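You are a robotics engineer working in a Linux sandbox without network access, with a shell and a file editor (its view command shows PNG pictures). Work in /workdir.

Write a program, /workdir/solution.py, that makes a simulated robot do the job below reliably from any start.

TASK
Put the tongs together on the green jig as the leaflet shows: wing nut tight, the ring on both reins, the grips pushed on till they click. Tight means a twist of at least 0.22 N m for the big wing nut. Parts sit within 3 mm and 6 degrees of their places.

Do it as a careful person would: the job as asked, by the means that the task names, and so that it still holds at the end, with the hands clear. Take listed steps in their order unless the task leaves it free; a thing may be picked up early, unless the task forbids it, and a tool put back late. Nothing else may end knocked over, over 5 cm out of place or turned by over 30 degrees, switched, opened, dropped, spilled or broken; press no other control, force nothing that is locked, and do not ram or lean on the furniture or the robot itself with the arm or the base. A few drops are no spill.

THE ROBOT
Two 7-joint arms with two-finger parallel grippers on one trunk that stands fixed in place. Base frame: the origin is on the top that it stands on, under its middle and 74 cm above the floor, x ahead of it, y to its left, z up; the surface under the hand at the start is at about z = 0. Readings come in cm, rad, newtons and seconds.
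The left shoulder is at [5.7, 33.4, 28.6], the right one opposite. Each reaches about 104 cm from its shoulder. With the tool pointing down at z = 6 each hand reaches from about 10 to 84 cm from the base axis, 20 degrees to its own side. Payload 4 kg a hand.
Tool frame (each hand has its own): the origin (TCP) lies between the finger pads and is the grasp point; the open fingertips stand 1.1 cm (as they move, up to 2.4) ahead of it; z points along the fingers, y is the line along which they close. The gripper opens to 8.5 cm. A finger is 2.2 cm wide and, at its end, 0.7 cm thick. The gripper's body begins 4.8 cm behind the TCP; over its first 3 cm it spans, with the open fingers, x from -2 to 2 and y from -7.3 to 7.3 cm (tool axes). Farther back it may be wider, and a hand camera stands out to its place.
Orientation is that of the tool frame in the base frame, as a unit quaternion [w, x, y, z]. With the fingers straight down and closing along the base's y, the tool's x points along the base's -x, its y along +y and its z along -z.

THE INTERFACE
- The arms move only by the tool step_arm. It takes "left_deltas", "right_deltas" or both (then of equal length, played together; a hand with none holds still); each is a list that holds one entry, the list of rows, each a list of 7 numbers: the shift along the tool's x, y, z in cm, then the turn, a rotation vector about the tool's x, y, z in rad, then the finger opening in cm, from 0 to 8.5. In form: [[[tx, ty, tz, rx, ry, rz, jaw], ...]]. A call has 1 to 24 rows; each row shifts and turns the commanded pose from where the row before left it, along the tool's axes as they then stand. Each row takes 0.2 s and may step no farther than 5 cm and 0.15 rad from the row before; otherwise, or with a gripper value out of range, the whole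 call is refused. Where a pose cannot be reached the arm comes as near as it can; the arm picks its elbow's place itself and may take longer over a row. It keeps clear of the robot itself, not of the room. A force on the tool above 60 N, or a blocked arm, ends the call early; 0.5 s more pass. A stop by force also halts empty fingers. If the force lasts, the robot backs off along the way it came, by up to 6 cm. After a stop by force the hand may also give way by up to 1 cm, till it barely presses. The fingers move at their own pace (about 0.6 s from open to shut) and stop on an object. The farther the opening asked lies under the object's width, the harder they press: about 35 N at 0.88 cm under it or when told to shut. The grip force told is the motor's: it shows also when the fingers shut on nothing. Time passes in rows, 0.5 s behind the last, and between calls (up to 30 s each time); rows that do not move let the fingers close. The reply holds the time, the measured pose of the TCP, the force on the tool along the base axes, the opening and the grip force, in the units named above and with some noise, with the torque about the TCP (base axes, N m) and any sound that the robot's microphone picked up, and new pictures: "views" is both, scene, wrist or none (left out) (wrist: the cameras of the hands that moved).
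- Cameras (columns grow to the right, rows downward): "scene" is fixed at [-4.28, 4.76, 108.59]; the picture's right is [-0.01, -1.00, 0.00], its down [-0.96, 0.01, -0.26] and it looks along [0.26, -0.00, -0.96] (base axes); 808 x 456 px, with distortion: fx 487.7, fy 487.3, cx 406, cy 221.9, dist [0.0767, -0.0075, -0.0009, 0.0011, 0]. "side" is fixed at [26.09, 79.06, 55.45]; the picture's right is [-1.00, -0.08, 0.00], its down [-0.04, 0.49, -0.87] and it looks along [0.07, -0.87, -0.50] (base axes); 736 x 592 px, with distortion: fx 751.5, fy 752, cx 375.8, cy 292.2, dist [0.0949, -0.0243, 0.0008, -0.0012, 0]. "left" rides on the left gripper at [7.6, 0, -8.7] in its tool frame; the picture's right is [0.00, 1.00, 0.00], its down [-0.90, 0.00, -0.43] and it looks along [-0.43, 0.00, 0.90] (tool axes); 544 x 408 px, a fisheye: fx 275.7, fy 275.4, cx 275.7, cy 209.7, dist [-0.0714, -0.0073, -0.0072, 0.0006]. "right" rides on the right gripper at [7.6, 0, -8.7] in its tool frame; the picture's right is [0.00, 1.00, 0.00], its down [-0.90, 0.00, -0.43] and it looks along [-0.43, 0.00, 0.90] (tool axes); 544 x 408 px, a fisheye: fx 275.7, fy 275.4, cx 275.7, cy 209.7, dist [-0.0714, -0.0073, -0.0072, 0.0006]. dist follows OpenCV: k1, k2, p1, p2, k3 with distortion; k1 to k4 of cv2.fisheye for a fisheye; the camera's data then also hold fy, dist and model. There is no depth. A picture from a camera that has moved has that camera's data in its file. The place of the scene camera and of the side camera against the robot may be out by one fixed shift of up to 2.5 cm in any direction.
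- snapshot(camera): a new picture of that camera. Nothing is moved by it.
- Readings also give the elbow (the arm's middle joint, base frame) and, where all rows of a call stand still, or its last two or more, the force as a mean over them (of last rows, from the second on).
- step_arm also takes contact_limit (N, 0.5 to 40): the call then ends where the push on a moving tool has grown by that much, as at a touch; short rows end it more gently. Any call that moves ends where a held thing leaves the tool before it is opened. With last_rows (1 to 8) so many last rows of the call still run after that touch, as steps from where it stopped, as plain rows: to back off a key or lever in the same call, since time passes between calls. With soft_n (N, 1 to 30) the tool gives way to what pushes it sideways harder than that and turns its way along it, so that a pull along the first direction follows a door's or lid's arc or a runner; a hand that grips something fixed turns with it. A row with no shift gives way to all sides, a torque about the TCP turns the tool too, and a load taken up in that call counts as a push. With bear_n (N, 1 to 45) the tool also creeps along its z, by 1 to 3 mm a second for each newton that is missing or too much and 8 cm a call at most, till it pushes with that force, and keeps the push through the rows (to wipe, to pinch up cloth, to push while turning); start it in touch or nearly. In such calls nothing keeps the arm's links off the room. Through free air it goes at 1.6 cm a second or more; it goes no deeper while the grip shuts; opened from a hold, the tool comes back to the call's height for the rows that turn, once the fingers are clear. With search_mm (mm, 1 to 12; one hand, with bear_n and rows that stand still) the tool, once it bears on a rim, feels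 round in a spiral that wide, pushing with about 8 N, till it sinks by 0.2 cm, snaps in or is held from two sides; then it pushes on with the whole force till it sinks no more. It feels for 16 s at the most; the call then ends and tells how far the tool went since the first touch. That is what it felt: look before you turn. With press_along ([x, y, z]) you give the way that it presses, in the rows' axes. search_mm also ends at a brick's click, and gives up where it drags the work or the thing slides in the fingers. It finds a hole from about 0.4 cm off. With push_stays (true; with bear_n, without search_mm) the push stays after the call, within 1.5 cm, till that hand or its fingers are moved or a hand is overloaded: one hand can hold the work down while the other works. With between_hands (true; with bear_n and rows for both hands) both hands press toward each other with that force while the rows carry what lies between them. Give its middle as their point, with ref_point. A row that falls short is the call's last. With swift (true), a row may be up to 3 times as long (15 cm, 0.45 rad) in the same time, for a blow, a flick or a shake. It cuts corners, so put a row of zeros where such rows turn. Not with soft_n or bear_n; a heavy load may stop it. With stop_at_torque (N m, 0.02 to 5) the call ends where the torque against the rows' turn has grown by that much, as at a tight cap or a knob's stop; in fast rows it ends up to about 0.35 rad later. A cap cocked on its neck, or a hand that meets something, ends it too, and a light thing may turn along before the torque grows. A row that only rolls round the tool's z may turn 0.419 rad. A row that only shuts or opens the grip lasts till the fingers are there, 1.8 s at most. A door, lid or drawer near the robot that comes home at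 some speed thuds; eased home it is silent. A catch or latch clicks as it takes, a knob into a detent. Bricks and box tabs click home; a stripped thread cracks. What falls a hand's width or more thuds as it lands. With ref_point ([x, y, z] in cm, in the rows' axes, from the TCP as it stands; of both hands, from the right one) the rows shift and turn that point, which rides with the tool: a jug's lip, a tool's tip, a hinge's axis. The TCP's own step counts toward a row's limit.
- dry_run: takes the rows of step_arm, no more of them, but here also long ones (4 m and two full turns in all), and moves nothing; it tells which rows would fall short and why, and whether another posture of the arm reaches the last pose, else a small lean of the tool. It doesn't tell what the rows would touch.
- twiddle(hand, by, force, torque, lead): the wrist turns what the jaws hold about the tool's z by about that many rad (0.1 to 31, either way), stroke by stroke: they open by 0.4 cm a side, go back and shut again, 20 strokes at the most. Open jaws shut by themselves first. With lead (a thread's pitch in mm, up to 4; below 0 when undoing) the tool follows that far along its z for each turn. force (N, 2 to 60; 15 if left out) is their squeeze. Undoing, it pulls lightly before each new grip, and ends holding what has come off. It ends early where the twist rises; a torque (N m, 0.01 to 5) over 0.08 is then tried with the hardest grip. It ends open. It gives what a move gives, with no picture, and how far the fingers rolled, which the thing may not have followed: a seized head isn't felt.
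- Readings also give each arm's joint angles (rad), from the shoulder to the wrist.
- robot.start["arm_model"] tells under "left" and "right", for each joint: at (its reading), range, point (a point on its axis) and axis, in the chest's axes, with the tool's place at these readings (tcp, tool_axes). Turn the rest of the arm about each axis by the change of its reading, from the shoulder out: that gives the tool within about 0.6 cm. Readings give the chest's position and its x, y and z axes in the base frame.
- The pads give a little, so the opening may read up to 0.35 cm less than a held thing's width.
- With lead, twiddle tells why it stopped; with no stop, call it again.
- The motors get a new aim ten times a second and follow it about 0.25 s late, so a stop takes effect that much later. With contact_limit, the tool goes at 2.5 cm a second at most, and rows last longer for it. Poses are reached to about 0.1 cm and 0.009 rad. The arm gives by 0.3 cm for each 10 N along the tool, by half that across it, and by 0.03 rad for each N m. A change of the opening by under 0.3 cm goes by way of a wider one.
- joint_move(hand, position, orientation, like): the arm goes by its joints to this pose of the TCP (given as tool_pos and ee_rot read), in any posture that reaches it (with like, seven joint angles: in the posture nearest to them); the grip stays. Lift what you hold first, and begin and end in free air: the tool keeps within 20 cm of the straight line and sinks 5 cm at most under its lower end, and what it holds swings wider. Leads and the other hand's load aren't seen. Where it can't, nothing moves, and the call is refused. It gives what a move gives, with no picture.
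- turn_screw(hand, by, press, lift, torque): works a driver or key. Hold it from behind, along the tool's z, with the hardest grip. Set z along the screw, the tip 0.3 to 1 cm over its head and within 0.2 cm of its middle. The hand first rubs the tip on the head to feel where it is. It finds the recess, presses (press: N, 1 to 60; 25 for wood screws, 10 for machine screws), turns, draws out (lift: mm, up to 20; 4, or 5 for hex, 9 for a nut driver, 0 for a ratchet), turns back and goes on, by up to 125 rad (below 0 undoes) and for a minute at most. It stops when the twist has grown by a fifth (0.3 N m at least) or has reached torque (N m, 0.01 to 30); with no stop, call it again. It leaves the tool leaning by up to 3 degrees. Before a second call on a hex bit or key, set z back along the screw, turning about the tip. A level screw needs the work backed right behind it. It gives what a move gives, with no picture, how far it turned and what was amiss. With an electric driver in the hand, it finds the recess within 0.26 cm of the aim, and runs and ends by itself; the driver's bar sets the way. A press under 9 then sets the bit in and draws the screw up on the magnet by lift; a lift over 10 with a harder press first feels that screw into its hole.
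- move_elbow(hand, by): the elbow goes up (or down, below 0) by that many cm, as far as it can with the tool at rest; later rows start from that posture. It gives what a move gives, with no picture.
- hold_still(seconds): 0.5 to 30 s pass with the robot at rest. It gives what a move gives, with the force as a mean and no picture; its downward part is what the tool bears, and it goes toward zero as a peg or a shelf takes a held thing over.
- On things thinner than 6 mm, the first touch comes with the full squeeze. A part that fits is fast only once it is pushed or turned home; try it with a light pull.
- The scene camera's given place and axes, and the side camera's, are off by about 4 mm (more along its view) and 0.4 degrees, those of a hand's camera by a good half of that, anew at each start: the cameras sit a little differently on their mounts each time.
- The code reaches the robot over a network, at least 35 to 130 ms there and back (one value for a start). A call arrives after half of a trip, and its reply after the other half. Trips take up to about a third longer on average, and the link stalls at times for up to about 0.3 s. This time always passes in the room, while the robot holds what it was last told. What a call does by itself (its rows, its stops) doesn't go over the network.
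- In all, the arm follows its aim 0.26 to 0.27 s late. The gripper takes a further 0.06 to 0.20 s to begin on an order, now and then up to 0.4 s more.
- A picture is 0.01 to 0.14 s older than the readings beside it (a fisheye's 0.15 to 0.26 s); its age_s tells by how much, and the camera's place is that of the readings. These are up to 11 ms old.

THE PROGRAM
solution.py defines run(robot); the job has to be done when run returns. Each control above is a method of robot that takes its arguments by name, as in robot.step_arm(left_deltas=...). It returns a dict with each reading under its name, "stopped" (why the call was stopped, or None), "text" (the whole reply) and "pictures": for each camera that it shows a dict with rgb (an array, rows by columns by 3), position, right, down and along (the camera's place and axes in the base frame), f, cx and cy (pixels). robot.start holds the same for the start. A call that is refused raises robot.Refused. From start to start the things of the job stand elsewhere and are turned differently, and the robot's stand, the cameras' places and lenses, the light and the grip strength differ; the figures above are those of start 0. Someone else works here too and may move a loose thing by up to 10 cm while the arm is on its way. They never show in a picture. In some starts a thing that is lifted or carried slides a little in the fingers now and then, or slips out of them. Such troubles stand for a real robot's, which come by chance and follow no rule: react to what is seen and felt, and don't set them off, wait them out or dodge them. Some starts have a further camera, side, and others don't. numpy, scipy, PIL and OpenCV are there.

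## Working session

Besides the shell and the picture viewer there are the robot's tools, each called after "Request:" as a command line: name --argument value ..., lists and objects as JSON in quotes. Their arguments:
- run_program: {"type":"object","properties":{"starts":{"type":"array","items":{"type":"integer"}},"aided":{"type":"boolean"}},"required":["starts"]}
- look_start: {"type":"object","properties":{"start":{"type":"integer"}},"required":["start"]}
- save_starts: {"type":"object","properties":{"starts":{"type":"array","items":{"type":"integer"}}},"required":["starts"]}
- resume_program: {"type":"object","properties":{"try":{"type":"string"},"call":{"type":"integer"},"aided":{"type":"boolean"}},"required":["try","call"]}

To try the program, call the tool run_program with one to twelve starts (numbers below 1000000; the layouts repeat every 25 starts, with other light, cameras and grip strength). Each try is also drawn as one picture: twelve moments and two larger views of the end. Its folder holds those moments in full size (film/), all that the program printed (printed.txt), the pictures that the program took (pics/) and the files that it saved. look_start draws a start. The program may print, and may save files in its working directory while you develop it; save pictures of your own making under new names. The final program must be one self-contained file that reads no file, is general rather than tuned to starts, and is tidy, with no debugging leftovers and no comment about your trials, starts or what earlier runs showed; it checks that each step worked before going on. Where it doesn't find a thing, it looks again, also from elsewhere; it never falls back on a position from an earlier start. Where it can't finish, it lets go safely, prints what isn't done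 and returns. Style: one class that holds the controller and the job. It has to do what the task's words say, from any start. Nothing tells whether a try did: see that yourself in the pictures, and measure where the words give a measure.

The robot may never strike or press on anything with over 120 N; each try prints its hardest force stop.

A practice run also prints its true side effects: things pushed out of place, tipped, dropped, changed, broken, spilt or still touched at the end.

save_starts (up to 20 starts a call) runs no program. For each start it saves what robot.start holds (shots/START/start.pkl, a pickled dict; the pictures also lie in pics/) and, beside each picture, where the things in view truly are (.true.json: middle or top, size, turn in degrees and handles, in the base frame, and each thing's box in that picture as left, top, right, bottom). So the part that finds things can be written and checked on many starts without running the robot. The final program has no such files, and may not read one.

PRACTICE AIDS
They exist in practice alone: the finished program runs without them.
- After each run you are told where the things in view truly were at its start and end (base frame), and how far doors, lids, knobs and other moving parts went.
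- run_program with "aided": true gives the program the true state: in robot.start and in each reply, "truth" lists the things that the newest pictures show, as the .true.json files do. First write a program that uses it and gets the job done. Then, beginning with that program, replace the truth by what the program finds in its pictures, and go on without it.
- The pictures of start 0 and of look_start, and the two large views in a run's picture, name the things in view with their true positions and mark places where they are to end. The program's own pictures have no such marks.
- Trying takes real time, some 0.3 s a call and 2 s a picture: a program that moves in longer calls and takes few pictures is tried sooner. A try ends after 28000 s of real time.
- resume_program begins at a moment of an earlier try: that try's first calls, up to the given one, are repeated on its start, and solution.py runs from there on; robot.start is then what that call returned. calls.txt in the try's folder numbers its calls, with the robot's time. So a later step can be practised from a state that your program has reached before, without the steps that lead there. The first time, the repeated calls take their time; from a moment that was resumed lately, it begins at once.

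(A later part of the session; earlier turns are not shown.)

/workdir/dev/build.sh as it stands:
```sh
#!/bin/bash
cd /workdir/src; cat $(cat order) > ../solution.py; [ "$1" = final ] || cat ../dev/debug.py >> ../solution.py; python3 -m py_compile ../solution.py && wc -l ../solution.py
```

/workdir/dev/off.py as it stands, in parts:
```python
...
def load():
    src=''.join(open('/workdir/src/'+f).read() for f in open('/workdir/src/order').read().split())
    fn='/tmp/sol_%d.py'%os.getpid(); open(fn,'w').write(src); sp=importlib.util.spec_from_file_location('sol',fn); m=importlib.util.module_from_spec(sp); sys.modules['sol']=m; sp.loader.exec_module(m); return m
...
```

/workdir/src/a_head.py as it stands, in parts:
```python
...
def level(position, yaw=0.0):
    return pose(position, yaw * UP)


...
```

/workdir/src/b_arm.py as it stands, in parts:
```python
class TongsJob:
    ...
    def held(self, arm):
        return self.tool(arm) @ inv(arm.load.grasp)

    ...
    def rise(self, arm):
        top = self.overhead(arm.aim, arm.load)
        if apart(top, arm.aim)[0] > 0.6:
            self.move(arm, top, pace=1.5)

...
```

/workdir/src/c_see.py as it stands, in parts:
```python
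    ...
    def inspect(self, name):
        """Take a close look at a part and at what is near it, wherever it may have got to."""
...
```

```bash
cd /workdir; cat > dev/sub.py <<'E'
def sub(f,a,b,n=1):
    f={'A':'src/a_head.py','T':'src/a_tables.py','B':'src/b_arm.py','C':'src/c_see.py','P':'src/d_plan.py','E':'src/e_job.py','D':'dev/debug.py'}.get(f,f)
    f='/workdir/'+f if f[0]!='/' else f
    s=open(f).read(); assert s.count(a)>=1,(f,a); assert n==0 or s.count(a)==1,('multiple',f,a); open(f,'w').write(s.replace(a,b))
E
PYTHONPATH=dev python3 - <<'E'
from sub import sub
sub('B','''            name, self.places[arm.load.name], arm.load = arm.load.name, self.held(arm), None
            self.fallen.add(name)
''','''            name, self.places[arm.load.name], arm.load = arm.load.name, level(self.held(arm)[:3, 3] * (1, 1, 0)), None
            self.fallen.add(name)
            self.missing.add(name)
''')
sub('B','self.mounted, self.fallen = [], set()','self.mounted, self.fallen, self.missing = [], set(), set()')
sub('E','''        self.fallen.add(name)
        raise RuntimeError(f"the {name} does not sit''','''        self.fallen.add(name)
        self.missing.add(name)
        raise RuntimeError(f"the {name} does not sit''')
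sub('E','''            self.rise(arm)

    def attempt''','''            self.rise(arm)
        for name in list(self.missing):
            self.inspect(name)
            self.missing.remove(name)

    def attempt''')
sub('D','fallen=self.fallen,','fallen=self.fallen, missing=self.missing,')
E
dev/build.sh
```

```text
1219 ../solution.py
```

Request:
run_program --starts '[1,2]' --aided true

```text
start 1: the program ran to its end; ended at 495 s after 101 calls; force stops 0; side effects: none; picture: runs/026_start1/film.png
truly, at the start (base frame, cm): pivot bolt middle [40.5, 17.0, 2.2], turned 108.0 degrees; grooved tong half middle [18.6, -9.3, 2.6], turned -119.0 degrees; brass washer middle [36.8, 31.2, 2.3], turned -112.0 degrees; grooved tong half middle [23.9, -7.6, 2.6], turned 124.0 degrees; steel washer middle [34.5, 25.6, 2.3], turned -112.0 degrees; rein ring middle [49.2, 9.3, 1.0], turned -179.0 degrees; big wing nut middle [36.5, -20.7, 1.1], turned 66.0 degrees; wooden grip middle [27.4, -47.6, 1.1], turned -78.0 degrees; wooden grip middle [39.6, -38.2, 1.1], turned -103.0 degrees; leaflet middle [67.2, -13.1, 13.3], turned -93.0 degrees; peg board middle [35.6, 28.4, 1.4], turned -112.0 degrees; tong rest middle [20.8, -6.9, 1.1], turned -72.0 degrees
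truly, at the end (base frame, cm): pivot bolt middle [46.8, 1.3, 0.7], turned -72.0 degrees; grooved tong half middle [18.6, -9.3, 2.6], turned -119.0 degrees; brass washer middle [36.8, 31.2, 2.3], turned -112.0 degrees; grooved tong half middle [23.9, -7.6, 2.6], turned 124.0 degrees; steel washer middle [34.5, 25.6, 2.3], turned -112.0 degrees; rein ring middle [49.2, 9.3, 1.0], turned -179.0 degrees; big wing nut middle [50.1, -21.8, 1.1], turned 90.0 degrees; wooden grip middle [27.4, -47.6, 1.1], turned -78.0 degrees; wooden grip middle [39.6, -38.2, 1.1], turned -103.0 degrees; peg board middle [35.6, 28.4, 1.4], turned -112.0 degrees
Trying again: the bolt does not sit in its place.
Trying again: there is no way to take the bolt.
Trying again: there is no way to take the bolt.
Trying again: there is no way to take the bolt.
Trying again: there is no way to take the bolt.
Giving up: there is no way to take the bolt. Not in place: bolt, lower half, brass washer, upper half, steel washer, wing nut, ring, first grip, second grip.

start 2: the program ran to its end; ended at 409 s after 119 calls; force stops 0; side effects: none; picture: runs/026_start2/film.png
truly, at the start (base frame, cm): pivot bolt middle [37.2, 20.6, 2.2], turned 15.0 degrees; grooved tong half middle [16.8, 6.5, 2.6], turned -155.0 degrees; brass washer middle [35.1, 33.2, 2.3], turned -116.0 degrees; grooved tong half middle [22.1, 4.7, 2.6], turned 87.0 degrees; steel washer middle [32.5, 27.8, 2.3], turned -116.0 degrees; rein ring middle [37.7, 13.6, 1.0], turned -170.0 degrees; big wing nut middle [34.9, -22.1, 1.1], turned -93.0 degrees; wooden grip middle [17.1, -38.4, 1.1], turned -60.0 degrees; wooden grip middle [40.1, -34.1, 1.1], turned -76.0 degrees; peg board middle [33.8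, 30.5, 1.4], turned -116.0 degrees; leaflet middle [62.0, -1.1, 13.3], turned -98.0 degrees; tong rest middle [20.0, 7.2, 1.1], turned -109.0 degrees
truly, at the end (base frame, cm): pivot bolt middle [34.5, 4.0, 5.5], turned 0.0 degrees; grooved tong half middle [16.8, 6.5, 2.6], turned -155.0 degrees; brass washer middle [35.1, 33.2, 2.3], turned -116.0 degrees; grooved tong half middle [22.1, 4.7, 2.6], turned 87.0 degrees; steel washer middle [32.5, 27.8, 2.3], turned -116.0 degrees; rein ring middle [37.7, 13.6, 1.0], turned -170.0 degrees; big wing nut middle [34.9, -22.1, 1.1], turned -93.0 degrees; wooden grip middle [17.1, -38.4, 1.1], turned -60.0 degrees; wooden grip middle [40.1, -34.1, 1.1], turned -76.0 degrees; peg board middle [33.8, 30.5, 1.4], turned -116.0 degrees
Trying again: the bolt does not sit in its place.
Trying again: the bolt is no longer where it was.
Trying again: the bolt is no longer where it was.
Trying again: the fingers do not hold the bolt as planned.
Trying again: the bolt is no longer where it was.
Giving up: the bolt is no longer where it was. Not in place: bolt, lower half, brass washer, upper half, steel washer, wing nut, ring, first grip, second grip.
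```

```bash
cd /workdir; sed -n '/STEP keep/,$p' runs/026_start1/log.txt | cut -c1-250 | head -130
```

```text
STEP keep_at_hand wing nut call 28 t 114 real 145 cpu 24
   #29 r join  [19.67 -3.00 12.40|-0.1 0.2 90.1] e [-0.01  0.03  0.02] F [0.0, 0.1, 0.1] Tz 0.02 w 8.5 g 0.1  
   #30 r step2  [19.68 -3.01 12.40|-0.1 0.2 90.0] e [-0.02  0.02  0.02] F [0.2, -0.1, -0.2] Tz -0.01 w 8.5 g 0.1  
   #31 r step2  [19.68 -3.01 12.39|-0.1 0.2 90.0] e [-0.02  0.02  0.01] F [-0.1, 0.3, -0.3] Tz 0.02 w 8.5 g 0.1  
  fit v15 wing nut [19.78 -3.07 0.00|0.0 0.0 156.6] d [-0.10 0.03 0.00|0.0 0.0 0.2] q0.55 s0.58 c0.49 seen0.83 T[19.73 -2.98  1.1 ] y156 t0
  spot v15 wing nut (2,) [19.78 -3.07 0.00|0.0 0.0 156.6] q0.55 seen0.83 T[19.73 -2.98  1.1 ] y156 t0
  spot v15 wing nut (13,) [19.78 -3.07 0.00|0.0 0.0 156.6] q0.55 seen0.83 T[19.73 -2.98  1.1 ] y156 t0
  fit v15 upper half [-0.91 -18.69 2.58|0.0 0.0 18.2] d [0.02 -0.03 0.00|0.0 0.0 0.0] q0.65 s0.60 c0.77 seen0.43 T[  8.36 -20.9    2.6 ] y-29 t90 T[  6.65 -15.6    2.6 ] y214 t90
 PICK wing nut right cost 0.5 open 3.2 grasp [0.00 0.00 2.54|0.0 0.0 -0.0] goal [21.01 10.52 0.00|0.0 0.0 -179.9]
   #32 r join  [19.77 -3.07 12.42|0.1 0.1 156.7] e [-0.01  0.    0.04] F [0.1, -0.1, -0.4] Tz -0.01 w 8.5 g 0.0  
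   #33 r step14 {'contact_limit': 6} [19.68 -3.15 5.69|0.3 0.2 156.7] e [-0.09  0.09  0.04] F [0.1, 0.1, -0.5] Tz -0.02 w 3.25 g 0.0  
   #34 r step2  [19.68 -3.12 5.73|0.2 0.1 156.7] e [-0.06  0.09  0.08] F [-0.2, 0.2, -0.5] Tz -0.03 w 3.25 g 0.1  
  fit v16 wing nut [19.85 -3.00 0.00|0.0 0.0 156.4] d [-0.05 -0.09 0.00|0.0 0.0 -0.3] q0.61 s0.59 c0.65 seen0.83 T[19.73 -2.98  1.1 ] y156 t0
   #35 r step1  [19.80 -3.03 5.73|0.2 0.1 156.7] e [-0.03  0.05  0.08] F [0.2, -0.5, 0.1] Tz 0.02 w 3.25 g 0.0  
   #36 r step9 {'contact_limit': 5} [19.95 -3.00 2.55|0.1 0.1 156.2] e [ 0.   -0.1   0.01] F [-0.5, 0.5, -0.5] Tz 0.0 w 3.25 g 0.1  
   #37 r step2  [19.94 -2.99 2.62|0.2 0.1 156.2] e [ 0.01 -0.09  0.08] F [-1.0, 0.3, 0.1] Tz -0.02 w 1.77 g 43.8  
   #38 r step3  [19.97 -2.88 3.93|0.1 0.1 156.2] e [ 0.12 -0.12 -0.11] F [-0.3, 0.6, 0.0] Tz -0.01 w 1.77 g 44.1 held [19.88 -2.89 1.31|-0.2 -0.0 156.4] 
   #39 r step6  [19.95 -2.93 12.60|0.1 0.1 156.3] e [ 0.07 -0.1  -0.02] F [0.1, 0.2, -1.2] Tz -0.01 w 1.66 g 43.8 held [19.86 -2.94 9.98|-0.2 -0.0 156.5] 
   #40 r step2  [19.95 -2.93 12.59|0.1 0.1 156.3] e [ 0.07 -0.1  -0.03] F [-0.3, -0.2, -0.2] Tz 0.0 w 1.66 g 43.5 held [19.86 -2.94 9.97|-0.2 -0.0 156.5] 
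  fit v17 wing nut [20.00 -2.94 9.92|0.6 2.3 156.2] d [-0.13 -0.05 -0.05|0.8 2.3 -0.3] q0.64 s0.71 c0.48 seen0.67 T[19.83 -2.88 10.9 ] y156 t1
  fit v17 wing nut [20.00 -2.94 9.93|0.6 2.3 156.2] d [-0.13 -0.05 -0.04|0.7 2.3 -0.3] q0.64 s0.71 c0.48 seen0.67 T[19.83 -2.88 10.9 ] y156 t1
  fit v17 wing nut [19.99 -2.94 9.93|0.6 1.7 156.2] d [-0.31 -0.05 -0.02|0.7 13.2 -0.2] q0.63 s0.70 c0.46 seen0.67 T[19.83 -2.88 10.9 ] y156 t1
  fit v17 wing nut [20.01 -2.94 9.93|0.6 2.9 156.2] d [0.06 -0.05 -0.03|0.8 -8.5 -0.3] q0.64 s0.71 c0.49 seen0.67 T[19.83 -2.88 10.9 ] y156 t1
  fit v17 wing nut [19.88 -2.89 9.73|0.5 2.3 156.2] d [0.00 -0.05 0.26|0.6 2.3 -0.3] q0.63 s0.70 c0.48 seen0.67 T[19.83 -2.88 10.9 ] y156 t1
  fit v17 wing nut [19.88 -2.89 9.74|0.4 1.8 156.1] d [-0.13 -0.05 0.27|0.6 13.2 -0.3] q0.63 s0.69 c0.47 seen0.67 T[19.83 -2.88 10.9 ] y156 t1
  fit v17 wing nut [19.89 -2.89 9.72|0.5 2.9 156.2] d [0.13 -0.05 0.28|0.7 -8.5 -0.3] q0.63 s0.69 c0.49 seen0.67 T[19.83 -2.88 10.9 ] y156 t1
  fit v17 wing nut [19.84 -2.89 9.07|0.3 -11.1 155.2] d [0.04 -0.03 0.10|0.4 -11.1 -1.3] q0.31 s0.41 c0.08 seen0.69 T[19.83 -2.88 10.9 ] y156 t1
  fit v17 wing nut [19.68 -2.82 8.99|0.1 -16.7 154.8] d [0.03 -0.04 -0.02|-0.0 -5.3 -1.6] q0.32 s0.42 c0.10 seen0.70 T[19.83 -2.88 10.9 ] y156 t1
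  fit v17 wing nut [19.87 -2.90 8.79|0.0 12.7 156.2] d [0.23 -0.04 -0.14|0.2 1.2 -0.3] q0.36 s0.43 c0.21 seen0.69 T[19.83 -2.88 10.9 ] y156 t1
  fit v17 wing nut [19.55 -2.75 9.71|0.2 7.3 156.0] d [-0.14 -0.05 -0.26|0.4 7.4 -0.4] q0.39 s0.46 c0.25 seen0.68 T[19.83 -2.88 10.9 ] y156 t1
  fit v17 wing nut [19.40 -2.67 9.96|0.4 -23.9 155.5] d [-0.15 -0.06 -0.01|0.4 -12.4 -0.9] q0.39 s0.45 c0.26 seen0.69 T[19.83 -2.88 10.9 ] y156 t1
  fit v17 wing nut [19.85 -2.89 9.83|0.0 26.3 155.8] d [-0.25 -0.04 -0.19|0.3 14.9 -0.6] q0.37 s0.43 c0.24 seen0.67 T[19.83 -2.88 10.9 ] y156 t1
  fit v17 wing nut [19.84 -2.87 9.66|0.4 2.2 156.1] d [-0.45 -0.05 0.19|0.6 2.2 -0.3] q0.62 s0.69 c0.47 seen0.67 T[19.83 -2.88 10.9 ] y156 t1
  fit v17 wing nut [19.80 -2.85 9.62|0.3 1.4 156.1] d [-0.55 -0.06 0.23|0.4 12.9 -0.3] q0.61 s0.68 c0.45 seen0.67 T[19.83 -2.88 10.9 ] y156 t1
  fit v17 wing nut [19.87 -2.89 9.71|0.5 2.9 156.1] d [-0.34 -0.05 0.17|0.7 -8.6 -0.3] q0.63 s0.69 c0.48 seen0.67 T[19.83 -2.88 10.9 ] y156 t1
  fit v17 wing nut [19.62 -2.77 9.32|0.1 1.5 156.1] d [-0.20 -0.05 0.35|0.2 1.6 -0.3] q0.57 s0.64 c0.41 seen0.68 T[19.83 -2.88 10.9 ] y156 t1
  fit v17 wing nut [19.37 -2.66 9.10|-0.0 -3.4 155.9] d [-0.09 -0.05 0.12|0.1 8.1 -0.5] q0.54 s0.60 c0.40 seen0.69 T[19.83 -2.88 10.9 ] y156 t1
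  fit v17 wing nut [19.70 -2.81 9.42|0.2 2.9 156.2] d [-0.20 -0.05 0.42|0.3 -8.5 -0.3] q0.59 s0.65 c0.43 seen0.67 T[19.83 -2.88 10.9 ] y156 t1
  fit v17 wing nut [20.18 -3.03 9.90|0.6 -15.7 155.5] d [0.17 -0.04 -0.07|0.7 -15.6 -1.0] q0.32 s0.41 c0.09 seen0.69 T[19.83 -2.88 10.9 ] y156 t1
  fit v17 wing nut [20.02 -2.96 10.17|0.7 -24.7 155.3] d [0.19 -0.05 0.13|0.7 -13.2 -1.1] q0.36 s0.39 c0.29 seen0.69 T[19.83 -2.88 10.9 ] y156 t1
  fit v17 wing nut [20.03 -2.95 9.95|0.6 2.9 156.3] d [0.52 -0.06 0.09|0.7 -8.5 -0.2] q0.64 s0.70 c0.50 seen0.66 T[19.83 -2.88 10.9 ] y156 t1
  fit v17 wing nut [20.17 -3.03 9.48|0.4 -6.6 155.6] d [0.18 -0.04 0.01|0.5 -6.5 -0.8] q0.31 s0.41 c0.08 seen0.69 T[19.83 -2.88 10.9 ] y156 t1
  fit v17 wing nut [19.88 -2.91 9.35|0.4 -16.7 155.1] d [0.28 -0.04 -0.22|0.3 -5.2 -1.3] q0.31 s0.42 c0.07 seen0.70 T[19.83 -2.88 10.9 ] y156 t1
  fit v17 wing nut [20.57 -3.19 9.35|0.2 14.5 156.5] d [-0.04 -0.05 -0.13|0.3 3.0 0.0] q0.31 s0.40 c0.12 seen0.70 T[19.83 -2.88 10.9 ] y156 t1
  fit v17 wing nut [20.25 -3.09 8.99|0.0 -3.0 155.0] d [0.09 -0.01 0.02|0.2 -2.9 -1.5] q0.23 s0.31 c0.05 seen0.69 T[19.83 -2.88 10.9 ] y156 t1
  fit v17 wing nut [20.05 -3.01 8.92|0.1 -16.2 154.1] d [0.10 -0.01 -0.11|-0.1 -4.7 -2.2] q0.22 s0.29 c0.04 seen0.69 T[19.83 -2.88 10.9 ] y156 t1
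  fit v17 wing nut [20.62 -3.20 8.96|-0.2 13.6 156.7] d [-0.11 -0.07 -0.03|-0.1 2.2 0.2] q0.21 s0.26 c0.08 seen0.72 T[19.83 -2.88 10.9 ] y156 t1
   #41 r join  [21.05 10.47 12.64|-0.5 -2.3 -179.7] e [-0.01  0.02 -0.03] F [0.2, -0.6, -0.8] Tz 0.01 w 1.66 g 43.8 held [20.99 10.51 9.98|0.1 -0.1 -179.9] 
   #42 r step18 {'contact_limit': 6} [21.04 10.53 4.16|-0.5 -2.1 -179.8] e [ 0.05  0.03 -0.01] F [0.0, -1.2, -0.7] Tz 0.01 w 1.66 g 43.5 held [20.99 10.57 1.49|0.1 0.1 -179.9] 
   #43 r step2  [21.04 10.53 4.18|-0.5 -2.1 -179.8] e [0.05 0.03 0.01] F [0.0, 0.0, -0.7] Tz 0.03 w 1.66 g 43.7 held [20.99 10.57 1.51|0.1 0.1 -179.9] 
  fit v18 wing nut [20.92 10.57 1.44|0.2 -2.4 -179.9] d [0.06 -0.01 -0.07|0.1 -2.5 0.0] q0.57 s0.61 c0.46 seen0.66 T[20.81 10.52  2.4 ] y180 t2
  fit v18 wing nut [20.93 10.57 1.45|0.2 -2.4 -179.9] d [0.06 -0.01 -0.07|0.1 -2.5 0.0] q0.57 s0.61 c0.46 seen0.66 T[20.81 10.52  2.4 ] y180 t2
  fit v18 wing nut [20.85 10.57 1.38|0.2 -3.8 -179.9] d [-0.09 -0.01 -0.14|0.1 7.6 -0.1] q0.56 s0.61 c0.46 seen0.66 T[20.81 10.52  2.4 ] y180 t2
  fit v18 wing nut [20.99 10.57 1.50|0.2 0.1 -179.8] d [0.19 -0.01 0.00|0.2 -11.4 0.2] q0.57 s0.62 c0.47 seen0.66 T[20.81 10.52  2.4 ] y180 t2
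  fit v18 wing nut [20.68 10.57 1.19|0.1 -4.7 180.0] d [0.29 -0.00 0.17|0.1 -4.8 -0.1] q0.58 s0.62 c0.46 seen0.68 T[20.81 10.52  2.4 ] y180 t2
  fit v18 wing nut [20.60 10.57 1.13|0.1 -6.5 180.0] d [0.19 -0.01 0.06|-0.0 4.8 -0.2] q0.57 s0.62 c0.46 seen0.68 T[20.81 10.52  2.4 ] y180 t2
  fit v18 wing nut [20.74 10.57 1.23|0.1 -2.3 -179.9] d [0.37 -0.00 0.27|0.0 -13.9 0.2] q0.58 s0.63 c0.48 seen0.66 T[20.81 10.52  2.4 ] y180 t2
  fit v18 wing nut [21.16 10.57 0.42|0.0 5.0 180.0] d [-0.21 0.00 -0.09|-0.0 4.9 -0.1] q0.22 s0.29 c0.04 seen0.69 T[20.81 10.52  2.4 ] y180 t2
  fit v18 wing nut [20.52 10.56 0.63|0.3 -17.2 179.4] d [0.25 0.01 0.04|0.1 -5.9 -0.7] q0.24 s0.33 c0.01 seen0.70 T[20.81 10.52  2.4 ] y180 t2
  fit v18 wing nut [21.27 10.58 0.62|-0.1 22.6 -179.7] d [-0.14 -0.00 0.05|-0.1 11.0 0.3] q0.28 s0.32 c0.17 seen0.70 T[20.81 10.52  2.4 ] y180 t2
  fit v18 wing nut [20.83 10.57 1.28|0.1 12.3 -179.8] d [-0.35 -0.01 -0.26|0.1 12.2 0.1] q0.50 s0.55 c0.38 seen0.64 T[20.81 10.52  2.4 ] y180 t2
  fit v18 wing nut [20.77 10.57 1.21|0.2 11.9 -179.8] d [-0.54 -0.01 -0.24|0.1 23.2 0.0] q0.50 s0.55 c0.38 seen0.64 T[20.81 10.52  2.4 ] y180 t2
  fit v18 wing nut [20.92 10.58 1.37|0.1 12.7 -179.8] d [-0.20 -0.01 -0.23|0.0 1.2 0.3] q0.50 s0.56 c0.39 seen0.64 T[20.81 10.52  2.4 ] y180 t2
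  fit v18 wing nut [20.62 10.57 1.13|0.1 -5.2 -179.8] d [-0.15 0.00 0.09|0.1 -5.2 0.2] q0.57 s0.61 c0.48 seen0.66 T[20.81 10.52  2.4 ] y180 t2
  fit v18 wing nut [20.50 10.57 1.03|0.1 -7.4 -179.8] d [-0.23 0.00 0.02|0.0 4.0 0.0] q0.55 s0.59 c0.46 seen0.67 T[20.81 10.52  2.4 ] y180 t2
  fit v18 wing nut [20.72 10.57 1.20|0.1 -1.8 -180.0] d [-0.09 -0.00 0.13|0.1 -13.3 0.1] q0.58 s0.62 c0.48 seen0.66 T[20.81 10.52  2.4 ] y180 t2
  fit v18 wing nut [20.30 10.57 0.81|0.1 -8.2 179.9] d [0.15 0.01 0.27|0.1 -8.3 -0.2] q0.56 s0.61 c0.46 seen0.69 T[20.81 10.52  2.4 ] y180 t2
  fit v18 wing nut [20.12 10.57 0.67|0.1 -12.4 179.8] d [0.16 0.01 0.09|-0.0 -1.0 -0.3] q0.55 s0.59 c0.44 seen0.69 T[20.81 10.52  2.4 ] y180 t2
  fit v18 wing nut [20.43 10.57 0.89|0.1 -4.0 -179.8] d [0.14 0.01 0.38|0.1 -15.6 0.2] q0.56 s0.59 c0.47 seen0.68 T[20.81 10.52  2.4 ] y180 t2
  fit v18 wing nut [20.99 10.57 1.51|0.2 -2.0 -179.8] d [0.50 -0.01 0.02|0.2 -2.0 0.1] q0.56 s0.61 c0.46 seen0.66 T[20.81 10.52  2.4 ] y180 t2
  fit v18 wing nut [20.96 10.57 1.49|0.2 -2.7 -179.8] d [0.32 -0.01 -0.09|0.1 8.7 -0.0] q0.56 s0.60 c0.45 seen0.66 T[20.81 10.52  2.4 ] y180 t2
  fit v18 wing nut [21.94 10.58 1.77|0.1 34.5 -179.7] d [-0.31 -0.02 0.20|-0.0 23.0 0.3] q0.27 s0.33 c0.12 seen0.64 T[20.81 10.52  2.4 ] y180 t2
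  fit v18 wing nut [21.58 10.58 0.96|-0.0 7.0 -179.9] d [-0.11 -0.01 -0.04|-0.1 6.9 0.0] q0.21 s0.28 c0.05 seen0.69 T[20.81 10.52  2.4 ] y180 t2
  fit v18 wing nut [21.44 10.58 0.90|0.1 -8.4 -179.5] d [-0.18 -0.01 -0.08|0.1 3.0 0.3] q0.16 s0.22 c0.03 seen0.68 T[20.81 10.52  2.4 ] y180 t2
  fit v18 wing nut [22.00 10.59 1.02|0.0 21.7 -179.6] d [-0.33 -0.01 -0.07|-0.1 10.2 0.4] q0.19 s0.22 c0.12 seen0.73 T[20.81 10.52  2.4 ] y180 t2
  fit v18 wing nut [21.79 10.58 0.77|0.0 20.1 -179.8] d [-0.34 -0.01 0.27|-0.0 20.0 0.1] q0.18 s0.21 c0.11 seen0.71 T[20.81 10.52  2.4 ] y180 t2
  fit v18 wing nut [21.51 10.58 0.51|0.1 -2.0 179.9] d [-0.25 0.00 0.05|-0.1 9.4 -0.3] q0.12 s0.15 c0.03 seen0.73 T[20.81 10.52  2.4 ] y180 t2
  fit v18 wing nut [21.73 10.58 0.65|0.0 21.3 -179.8] d [-0.11 -0.00 0.12|-0.1 9.7 0.2] q0.20 s0.23 c0.13 seen0.73 T[20.81 10.52  2.4 ] y180 t2
   #44 r step10 {'contact_limit': 3} [20.93 10.50 2.81|-0.7 -0.1 -179.7] e [0.03 0.09 0.47] F [0.5, 0.9, 0.1] Tz -0.02 w 1.66 g 43.4 held [20.91 10.56 0.07|-0.0 -0.3 -179.8] stopped in row 10 (right hand): the force on the tool changed by as much as 
   #45 r step2  [20.99 10.58 2.81|-0.7 -0.1 -179.7] e [ 0.08 -0.06  0.  ] F [0.4, 1.0, 0.3] Tz -0.01 w 2.48 g 0.0  
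   #46 r step7  [21.03 10.50 12.40|-0.8 -0.2 -179.7] e [ 0.   -0.1   0.01] F [0.6, -0.2, -0.6] Tz -0.03 w 2.48 g 0.1  
STEP keep_at_hand ring call 46 t 197 real 225 cpu 42
STEP keep_at_hand first grip call 46 t 197 real 225 cpu 42
STEP keep_at_hand second grip call 46 t 197 real 226 cpu 43
STEP mount bolt call 46 t 197 real 226 cpu 43
   #47 r join  [42.04 -4.43 29.99|0.0 -0.1 -89.9] e [ 0.02  0.   -0.01] F [0.8, 0.3, -0.8] Tz -0.02 w 2.48 g 0.0  
   #48 l join  [-17.96 0.88 12.99|0.0 0.2 90.3] e [ 0.    0.05 -0.01] F [-0.4, -0.3, -0.6] Tz 0.02 w 8.5 g 0.1  
   #49 l step2  [-17.96 0.89 13.01|0.0 0.1 90.3] e [0.01 0.05 0.01] F [-0.4, 0.0, -0.3] Tz 0.0 w 8.5 g 0.1  
   #50 l step2  [-17.97 0.88 13.00|0.0 0.1 90.3] e [0.   0.06 0.  ] F [-0.5, 0.0, 0.3] Tz 0.0 w 8.5 g 0.1  
  fit v19 bolt [-18.01 0.83 0.00|0.0 0.0 106.5] d [-0.01 0.11 0.00|0.0 0.0 -4.2] q0.73 s0.80 c0.58 seen0.95 T[-17.97   0.96   2.2 ] y198 t0
  spot v19 bolt (2,) [-18.01 0.83 0.00|0.0 0.0 107.0] q0.73 seen0.95 T[-17.97   0.96   2.2 ] y198 t0
  fit v19 peg board [-29.48 -3.91 0.00|0.0 0.0 158.1] d [0.13 0.04 0.00|0.0 0.0 0.2] q0.70 s0.69 c0.71 seen1.00 T[-29.36  -3.96   1.4 ] y-22 t0
  fit v19 steel washer [-26.57 -5.05 2.20|0.0 0.0 90.3] d [0.03 0.09 0.00|0.0 0.0 0.1] q0.84 s0.81 c0.91 seen0.87 T[-26.56  -5.05   2.3 ] y-22 t0
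  fit v19 ring [-10.26 9.46 1.00|0.0 0.0 89.6] d [-0.13 0.01 0.00|0.0 0.0 -1.2] q0.71 s0.74 c0.62 seen0.63 T[-10.29   9.67   1.  ] y-89 t0
 PICK bolt left cost 0.1 open 2.5 grasp [0.00 0.00 4.60|0.0 0.0 -0.0] goal [-0.00 0.00 3.38|0.0 0.0 90.0]
   #51 l join  [-17.99 0.82 12.34|0.0 0.2 106.5] e [-0.01 -0.02 -0.04] F [0.1, 0.3, -0.4] Tz 0.0 w 8.5 g 0.0  
   #52 l step10 {'contact_limit': 6} [-18.08 0.82 7.89|0.0 0.2 106.5] e [-0.01  0.07  0.03] F [0.3, 1.0, -0.5] Tz 0.01 w 2.55 g 0.1  
   #53 l step2  [-18.06 0.84 7.90|0.0 0.2 106.5] e [0.01 0.05 0.04] F [-0.2, -0.5, 0.4] Tz 0.0 w 2.55 g 0.1  
  fit v20 bolt [-18.01 0.90 0.00|0.0 0.0 110.8] d [0.07 -0.02 0.00|0.0 0.0 4.3] q0.70 s0.79 c0.51 seen0.94 T[-17.97   0.96   2.2 ] y198 t0
   #54 l step1  [-18.04 0.91 7.88|0.0 0.2 110.8] e [0.01 0.03 0.02] F [0.1, 0.7, 0.5] Tz -0.03 w 2.55 g 0.1  
   #55 l step10 {'contact_limit': 5} [-18.06 0.95 4.47|0.1 0.3 110.7] e [ 0.05  0.05 -0.13] F [-1.0, -0.7, 0.7] Tz 0.01 w 2.55 g 0.0  
   #56 l step2  [-18.05 0.96 4.57|0.0 0.2 110.7] e [ 0.06  0.04 -0.03] F [-0.7, 0.3, 0.3] Tz -0.02 w 0.99 g 44.0  
   #57 l step4  [-17.99 1.01 6.07|0.1 0.3 110.7] e [ 0.11 -0.02 -0.03] F [0.1, 0.3, -0.8] Tz 0.01 w 0.99 g 43.4 held [-17.95 0.94 1.50|0.0 0.1 110.8] 
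   #58 l step6  [-18.06 1.01 14.60|0.1 0.3 110.7] e [0.11 0.05 0.03] F [-0.5, -0.6, -1.0] Tz 0.01 w 0.99 g 43.4 held [-18.02 0.94 10.03|0.0 0.1 110.8] 
   #59 l step2  [-18.15 1.01 14.62|0.0 0.2 110.7] e [0.11 0.14 0.05] F [0.3, -0.8, -0.3] Tz 0.0 w 0.99 g 43.6 held [-18.11 0.95 10.05|0.0 0.0 110.8] 
  fit v21 bolt [-18.20 1.01 9.90|0.3 -0.3 108.7] d [0.08 0.06 -0.15|0.3 -0.3 -2.1] q0.64 s0.80 c0.27 seen0.43 T[-18.17   0.96  12.2 ] y198 t0
   #60 l join  [0.05 -0.00 14.66|-0.2 0.6 92.2] e [-0.02 -0.03 -0.06] F [0.9, -0.5, -1.2] Tz 0.01 w 0.99 g 43.5 held [0.03 -0.02 9.94|0.0 -0.0 90.2] 
   #61 l step10 {'contact_limit': 6} [0.04 0.05 9.89|-0.3 0.6 91.8] e [ 0.03 -0.02 -0.01] F [0.2, 0.7, -0.1] Tz 0.05 w 0.99 g 43.6 held [0.03 0.03 5.17|-0.1 -0.0 89.8] 
   #62 l step2  [0.05 0.06 9.94|-0.3 0.6 91.8] e [ 0.04 -0.03  0.04] F [-0.2, -0.2, 0.2] Tz 0.0 w 0.99 g 43.8 held [0.04 0.04 5.22|-0.1 -0.0 89.8] 
  fit v22 bolt [0.04 0.07 5.15|-0.2 0.6 88.2] d [0.02 0.00 -0.08|-0.2 0.6 -1.6] q0.58 s0.66 c0.40 seen0.44 T[ 0.03 -0.01  7.5 ] y176 t1
  fit v22 bolt [0.04 0.07 5.15|-0.2 0.6 88.2] d [0.02 0.00 -0.08|-0.2 0.6 -1.6] q0.58 s0.66 c0.40 seen0.44 T[ 0.03 -0.01  7.5 ] y176 t1
  fit v22 bolt [0.04 0.04 5.22|-0.2 0.1 88.3] d [-0.60 -0.02 0.05|-0.9 11.5 -1.6] q0.58 s0.66 c0.40 seen0.43 T[ 0.03 -0.01  7.5 ] y176 t1
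  fit v22 bolt [0.03 0.09 5.09|-0.2 1.1 88.3] d [0.67 0.03 -0.06|0.6 -10.4 -1.6] q0.59 s0.67 c0.40 seen0.44 T[ 0.03 -0.01  7.5 ] y176 t1
  fit v22 bolt [0.03 0.21 4.80|-0.4 2.7 87.4] d [0.18 0.01 0.08|-0.3 2.7 -2.4] q0.62 s0.72 c0.39 seen0.45 T[ 0.03 -0.01  7.5 ] y176 t1
  fit v22 bolt [0.02 0.36 4.70|0.6 -11.1 87.8] d [-0.29 -0.00 -0.03|-0.1 0.3 -2.1] q0.50 s0.57 c0.35 seen0.48 T[ 0.03 -0.01  7.5 ] y176 t1
  fit v22 bolt [0.06 -0.85 5.03|-0.6 18.0 90.8] d [-0.33 -0.00 0.18|-0.3 6.5 1.1] q0.33 s0.46 c0.03 seen0.56 T[ 0.03 -0.01  7.5 ] y176 t1
  fit v22 bolt [0.02 0.56 4.24|0.7 -9.2 86.9] d [0.53 0.02 0.02|0.8 -9.2 -2.9] q0.51 s0.58 c0.34 seen0.50 T[ 0.03 -0.01  7.5 ] y176 t1
  fit v22 bolt [0.01 0.52 4.32|0.7 -13.9 88.5] d [-0.10 0.01 0.05|0.1 -2.5 -1.3] q0.40 s0.44 c0.30 seen0.50 T[ 0.03 -0.01  7.5 ] y176 t1
  fit v22 bolt [0.02 -0.35 4.19|0.1 3.9 89.3] d [0.24 0.05 -0.05|0.6 -7.5 -0.5] q0.22 s0.38 c-0.14 seen0.65 T[ 0.03 -0.01  7.5 ] y176 t1
  fit v22 bolt [0.03 0.12 5.02|-0.2 1.4 88.4] d [-0.42 -0.01 -0.20|-0.1 1.4 -1.5] q0.59 s0.67 c0.39 seen0.44 T[ 0.03 -0.01  7.5 ] y176 t1
  fit v22 bolt [-0.23 1.48 5.36|0.6 -20.4 96.6] d [0.35 0.23 0.01|1.6 -9.0 6.4] q0.35 s0.41 c0.20 seen0.34 T[ 0.03 -0.01  7.5 ] y176 t1
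  fit v22 bolt [0.05 -0.03 5.16|-0.4 8.3 87.5] d [0.05 -0.01 -0.11|0.5 -3.1 -2.2] q0.51 s0.60 c0.30 seen0.42 T[ 0.03 -0.01  7.5 ] y176 t1
  fit v22 bolt [0.03 0.27 4.66|-0.3 3.6 87.7] d [-0.26 -0.01 -0.06|-0.2 3.7 -2.1] q0.62 s0.72 c0.39 seen0.45 T[ 0.03 -0.01  7.5 ] y176 t1
  fit v22 bolt [-0.01 0.74 4.75|0.1 -4.3 89.5] d [-0.39 0.01 0.05|-0.2 7.2 -0.4] q0.41 s0.53 c0.13 seen0.43 T[ 0.03 -0.01  7.5 ] y176 t1
  fit v22 bolt [0.03 0.28 4.64|-0.1 3.9 87.8] d [0.36 0.02 -0.07|0.8 -7.6 -2.0] q0.61 s0.71 c0.38 seen0.46 T[ 0.03 -0.01  7.5 ] y176 t1
  fit v22 bolt [0.03 0.41 4.33|-0.4 5.8 87.1] d [-0.12 -0.00 0.11|-0.3 5.8 -2.8] q0.63 s0.73 c0.38 seen0.47 T[ 0.03 -0.01  7.5 ] y176 t1
  fit v22 bolt [0.03 0.39 4.40|-0.6 5.0 87.0] d [-0.70 -0.03 0.27|-1.5 16.5 -3.1] q0.63 s0.74 c0.39 seen0.46 T[ 0.03 -0.01  7.5 ] y176 t1
  fit v22 bolt [0.02 0.43 4.27|-0.2 6.3 87.2] d [0.49 0.03 0.09|0.8 -5.1 -2.5] q0.63 s0.73 c0.38 seen0.47 T[ 0.03 -0.01  7.5 ] y176 t1
  fit v22 bolt [0.04 0.01 5.28|-0.1 -0.2 88.7] d [0.47 0.02 0.05|-0.1 -0.1 -1.1] q0.58 s0.66 c0.40 seen0.43 T[ 0.03 -0.01  7.5 ] y176 t1
  fit v22 bolt [0.03 0.04 5.28|0.8 -19.2 89.6] d [-0.10 0.01 0.01|0.5 -7.7 -0.1] q0.43 s0.52 c0.20 seen0.57 T[ 0.03 -0.01  7.5 ] y176 t1
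```

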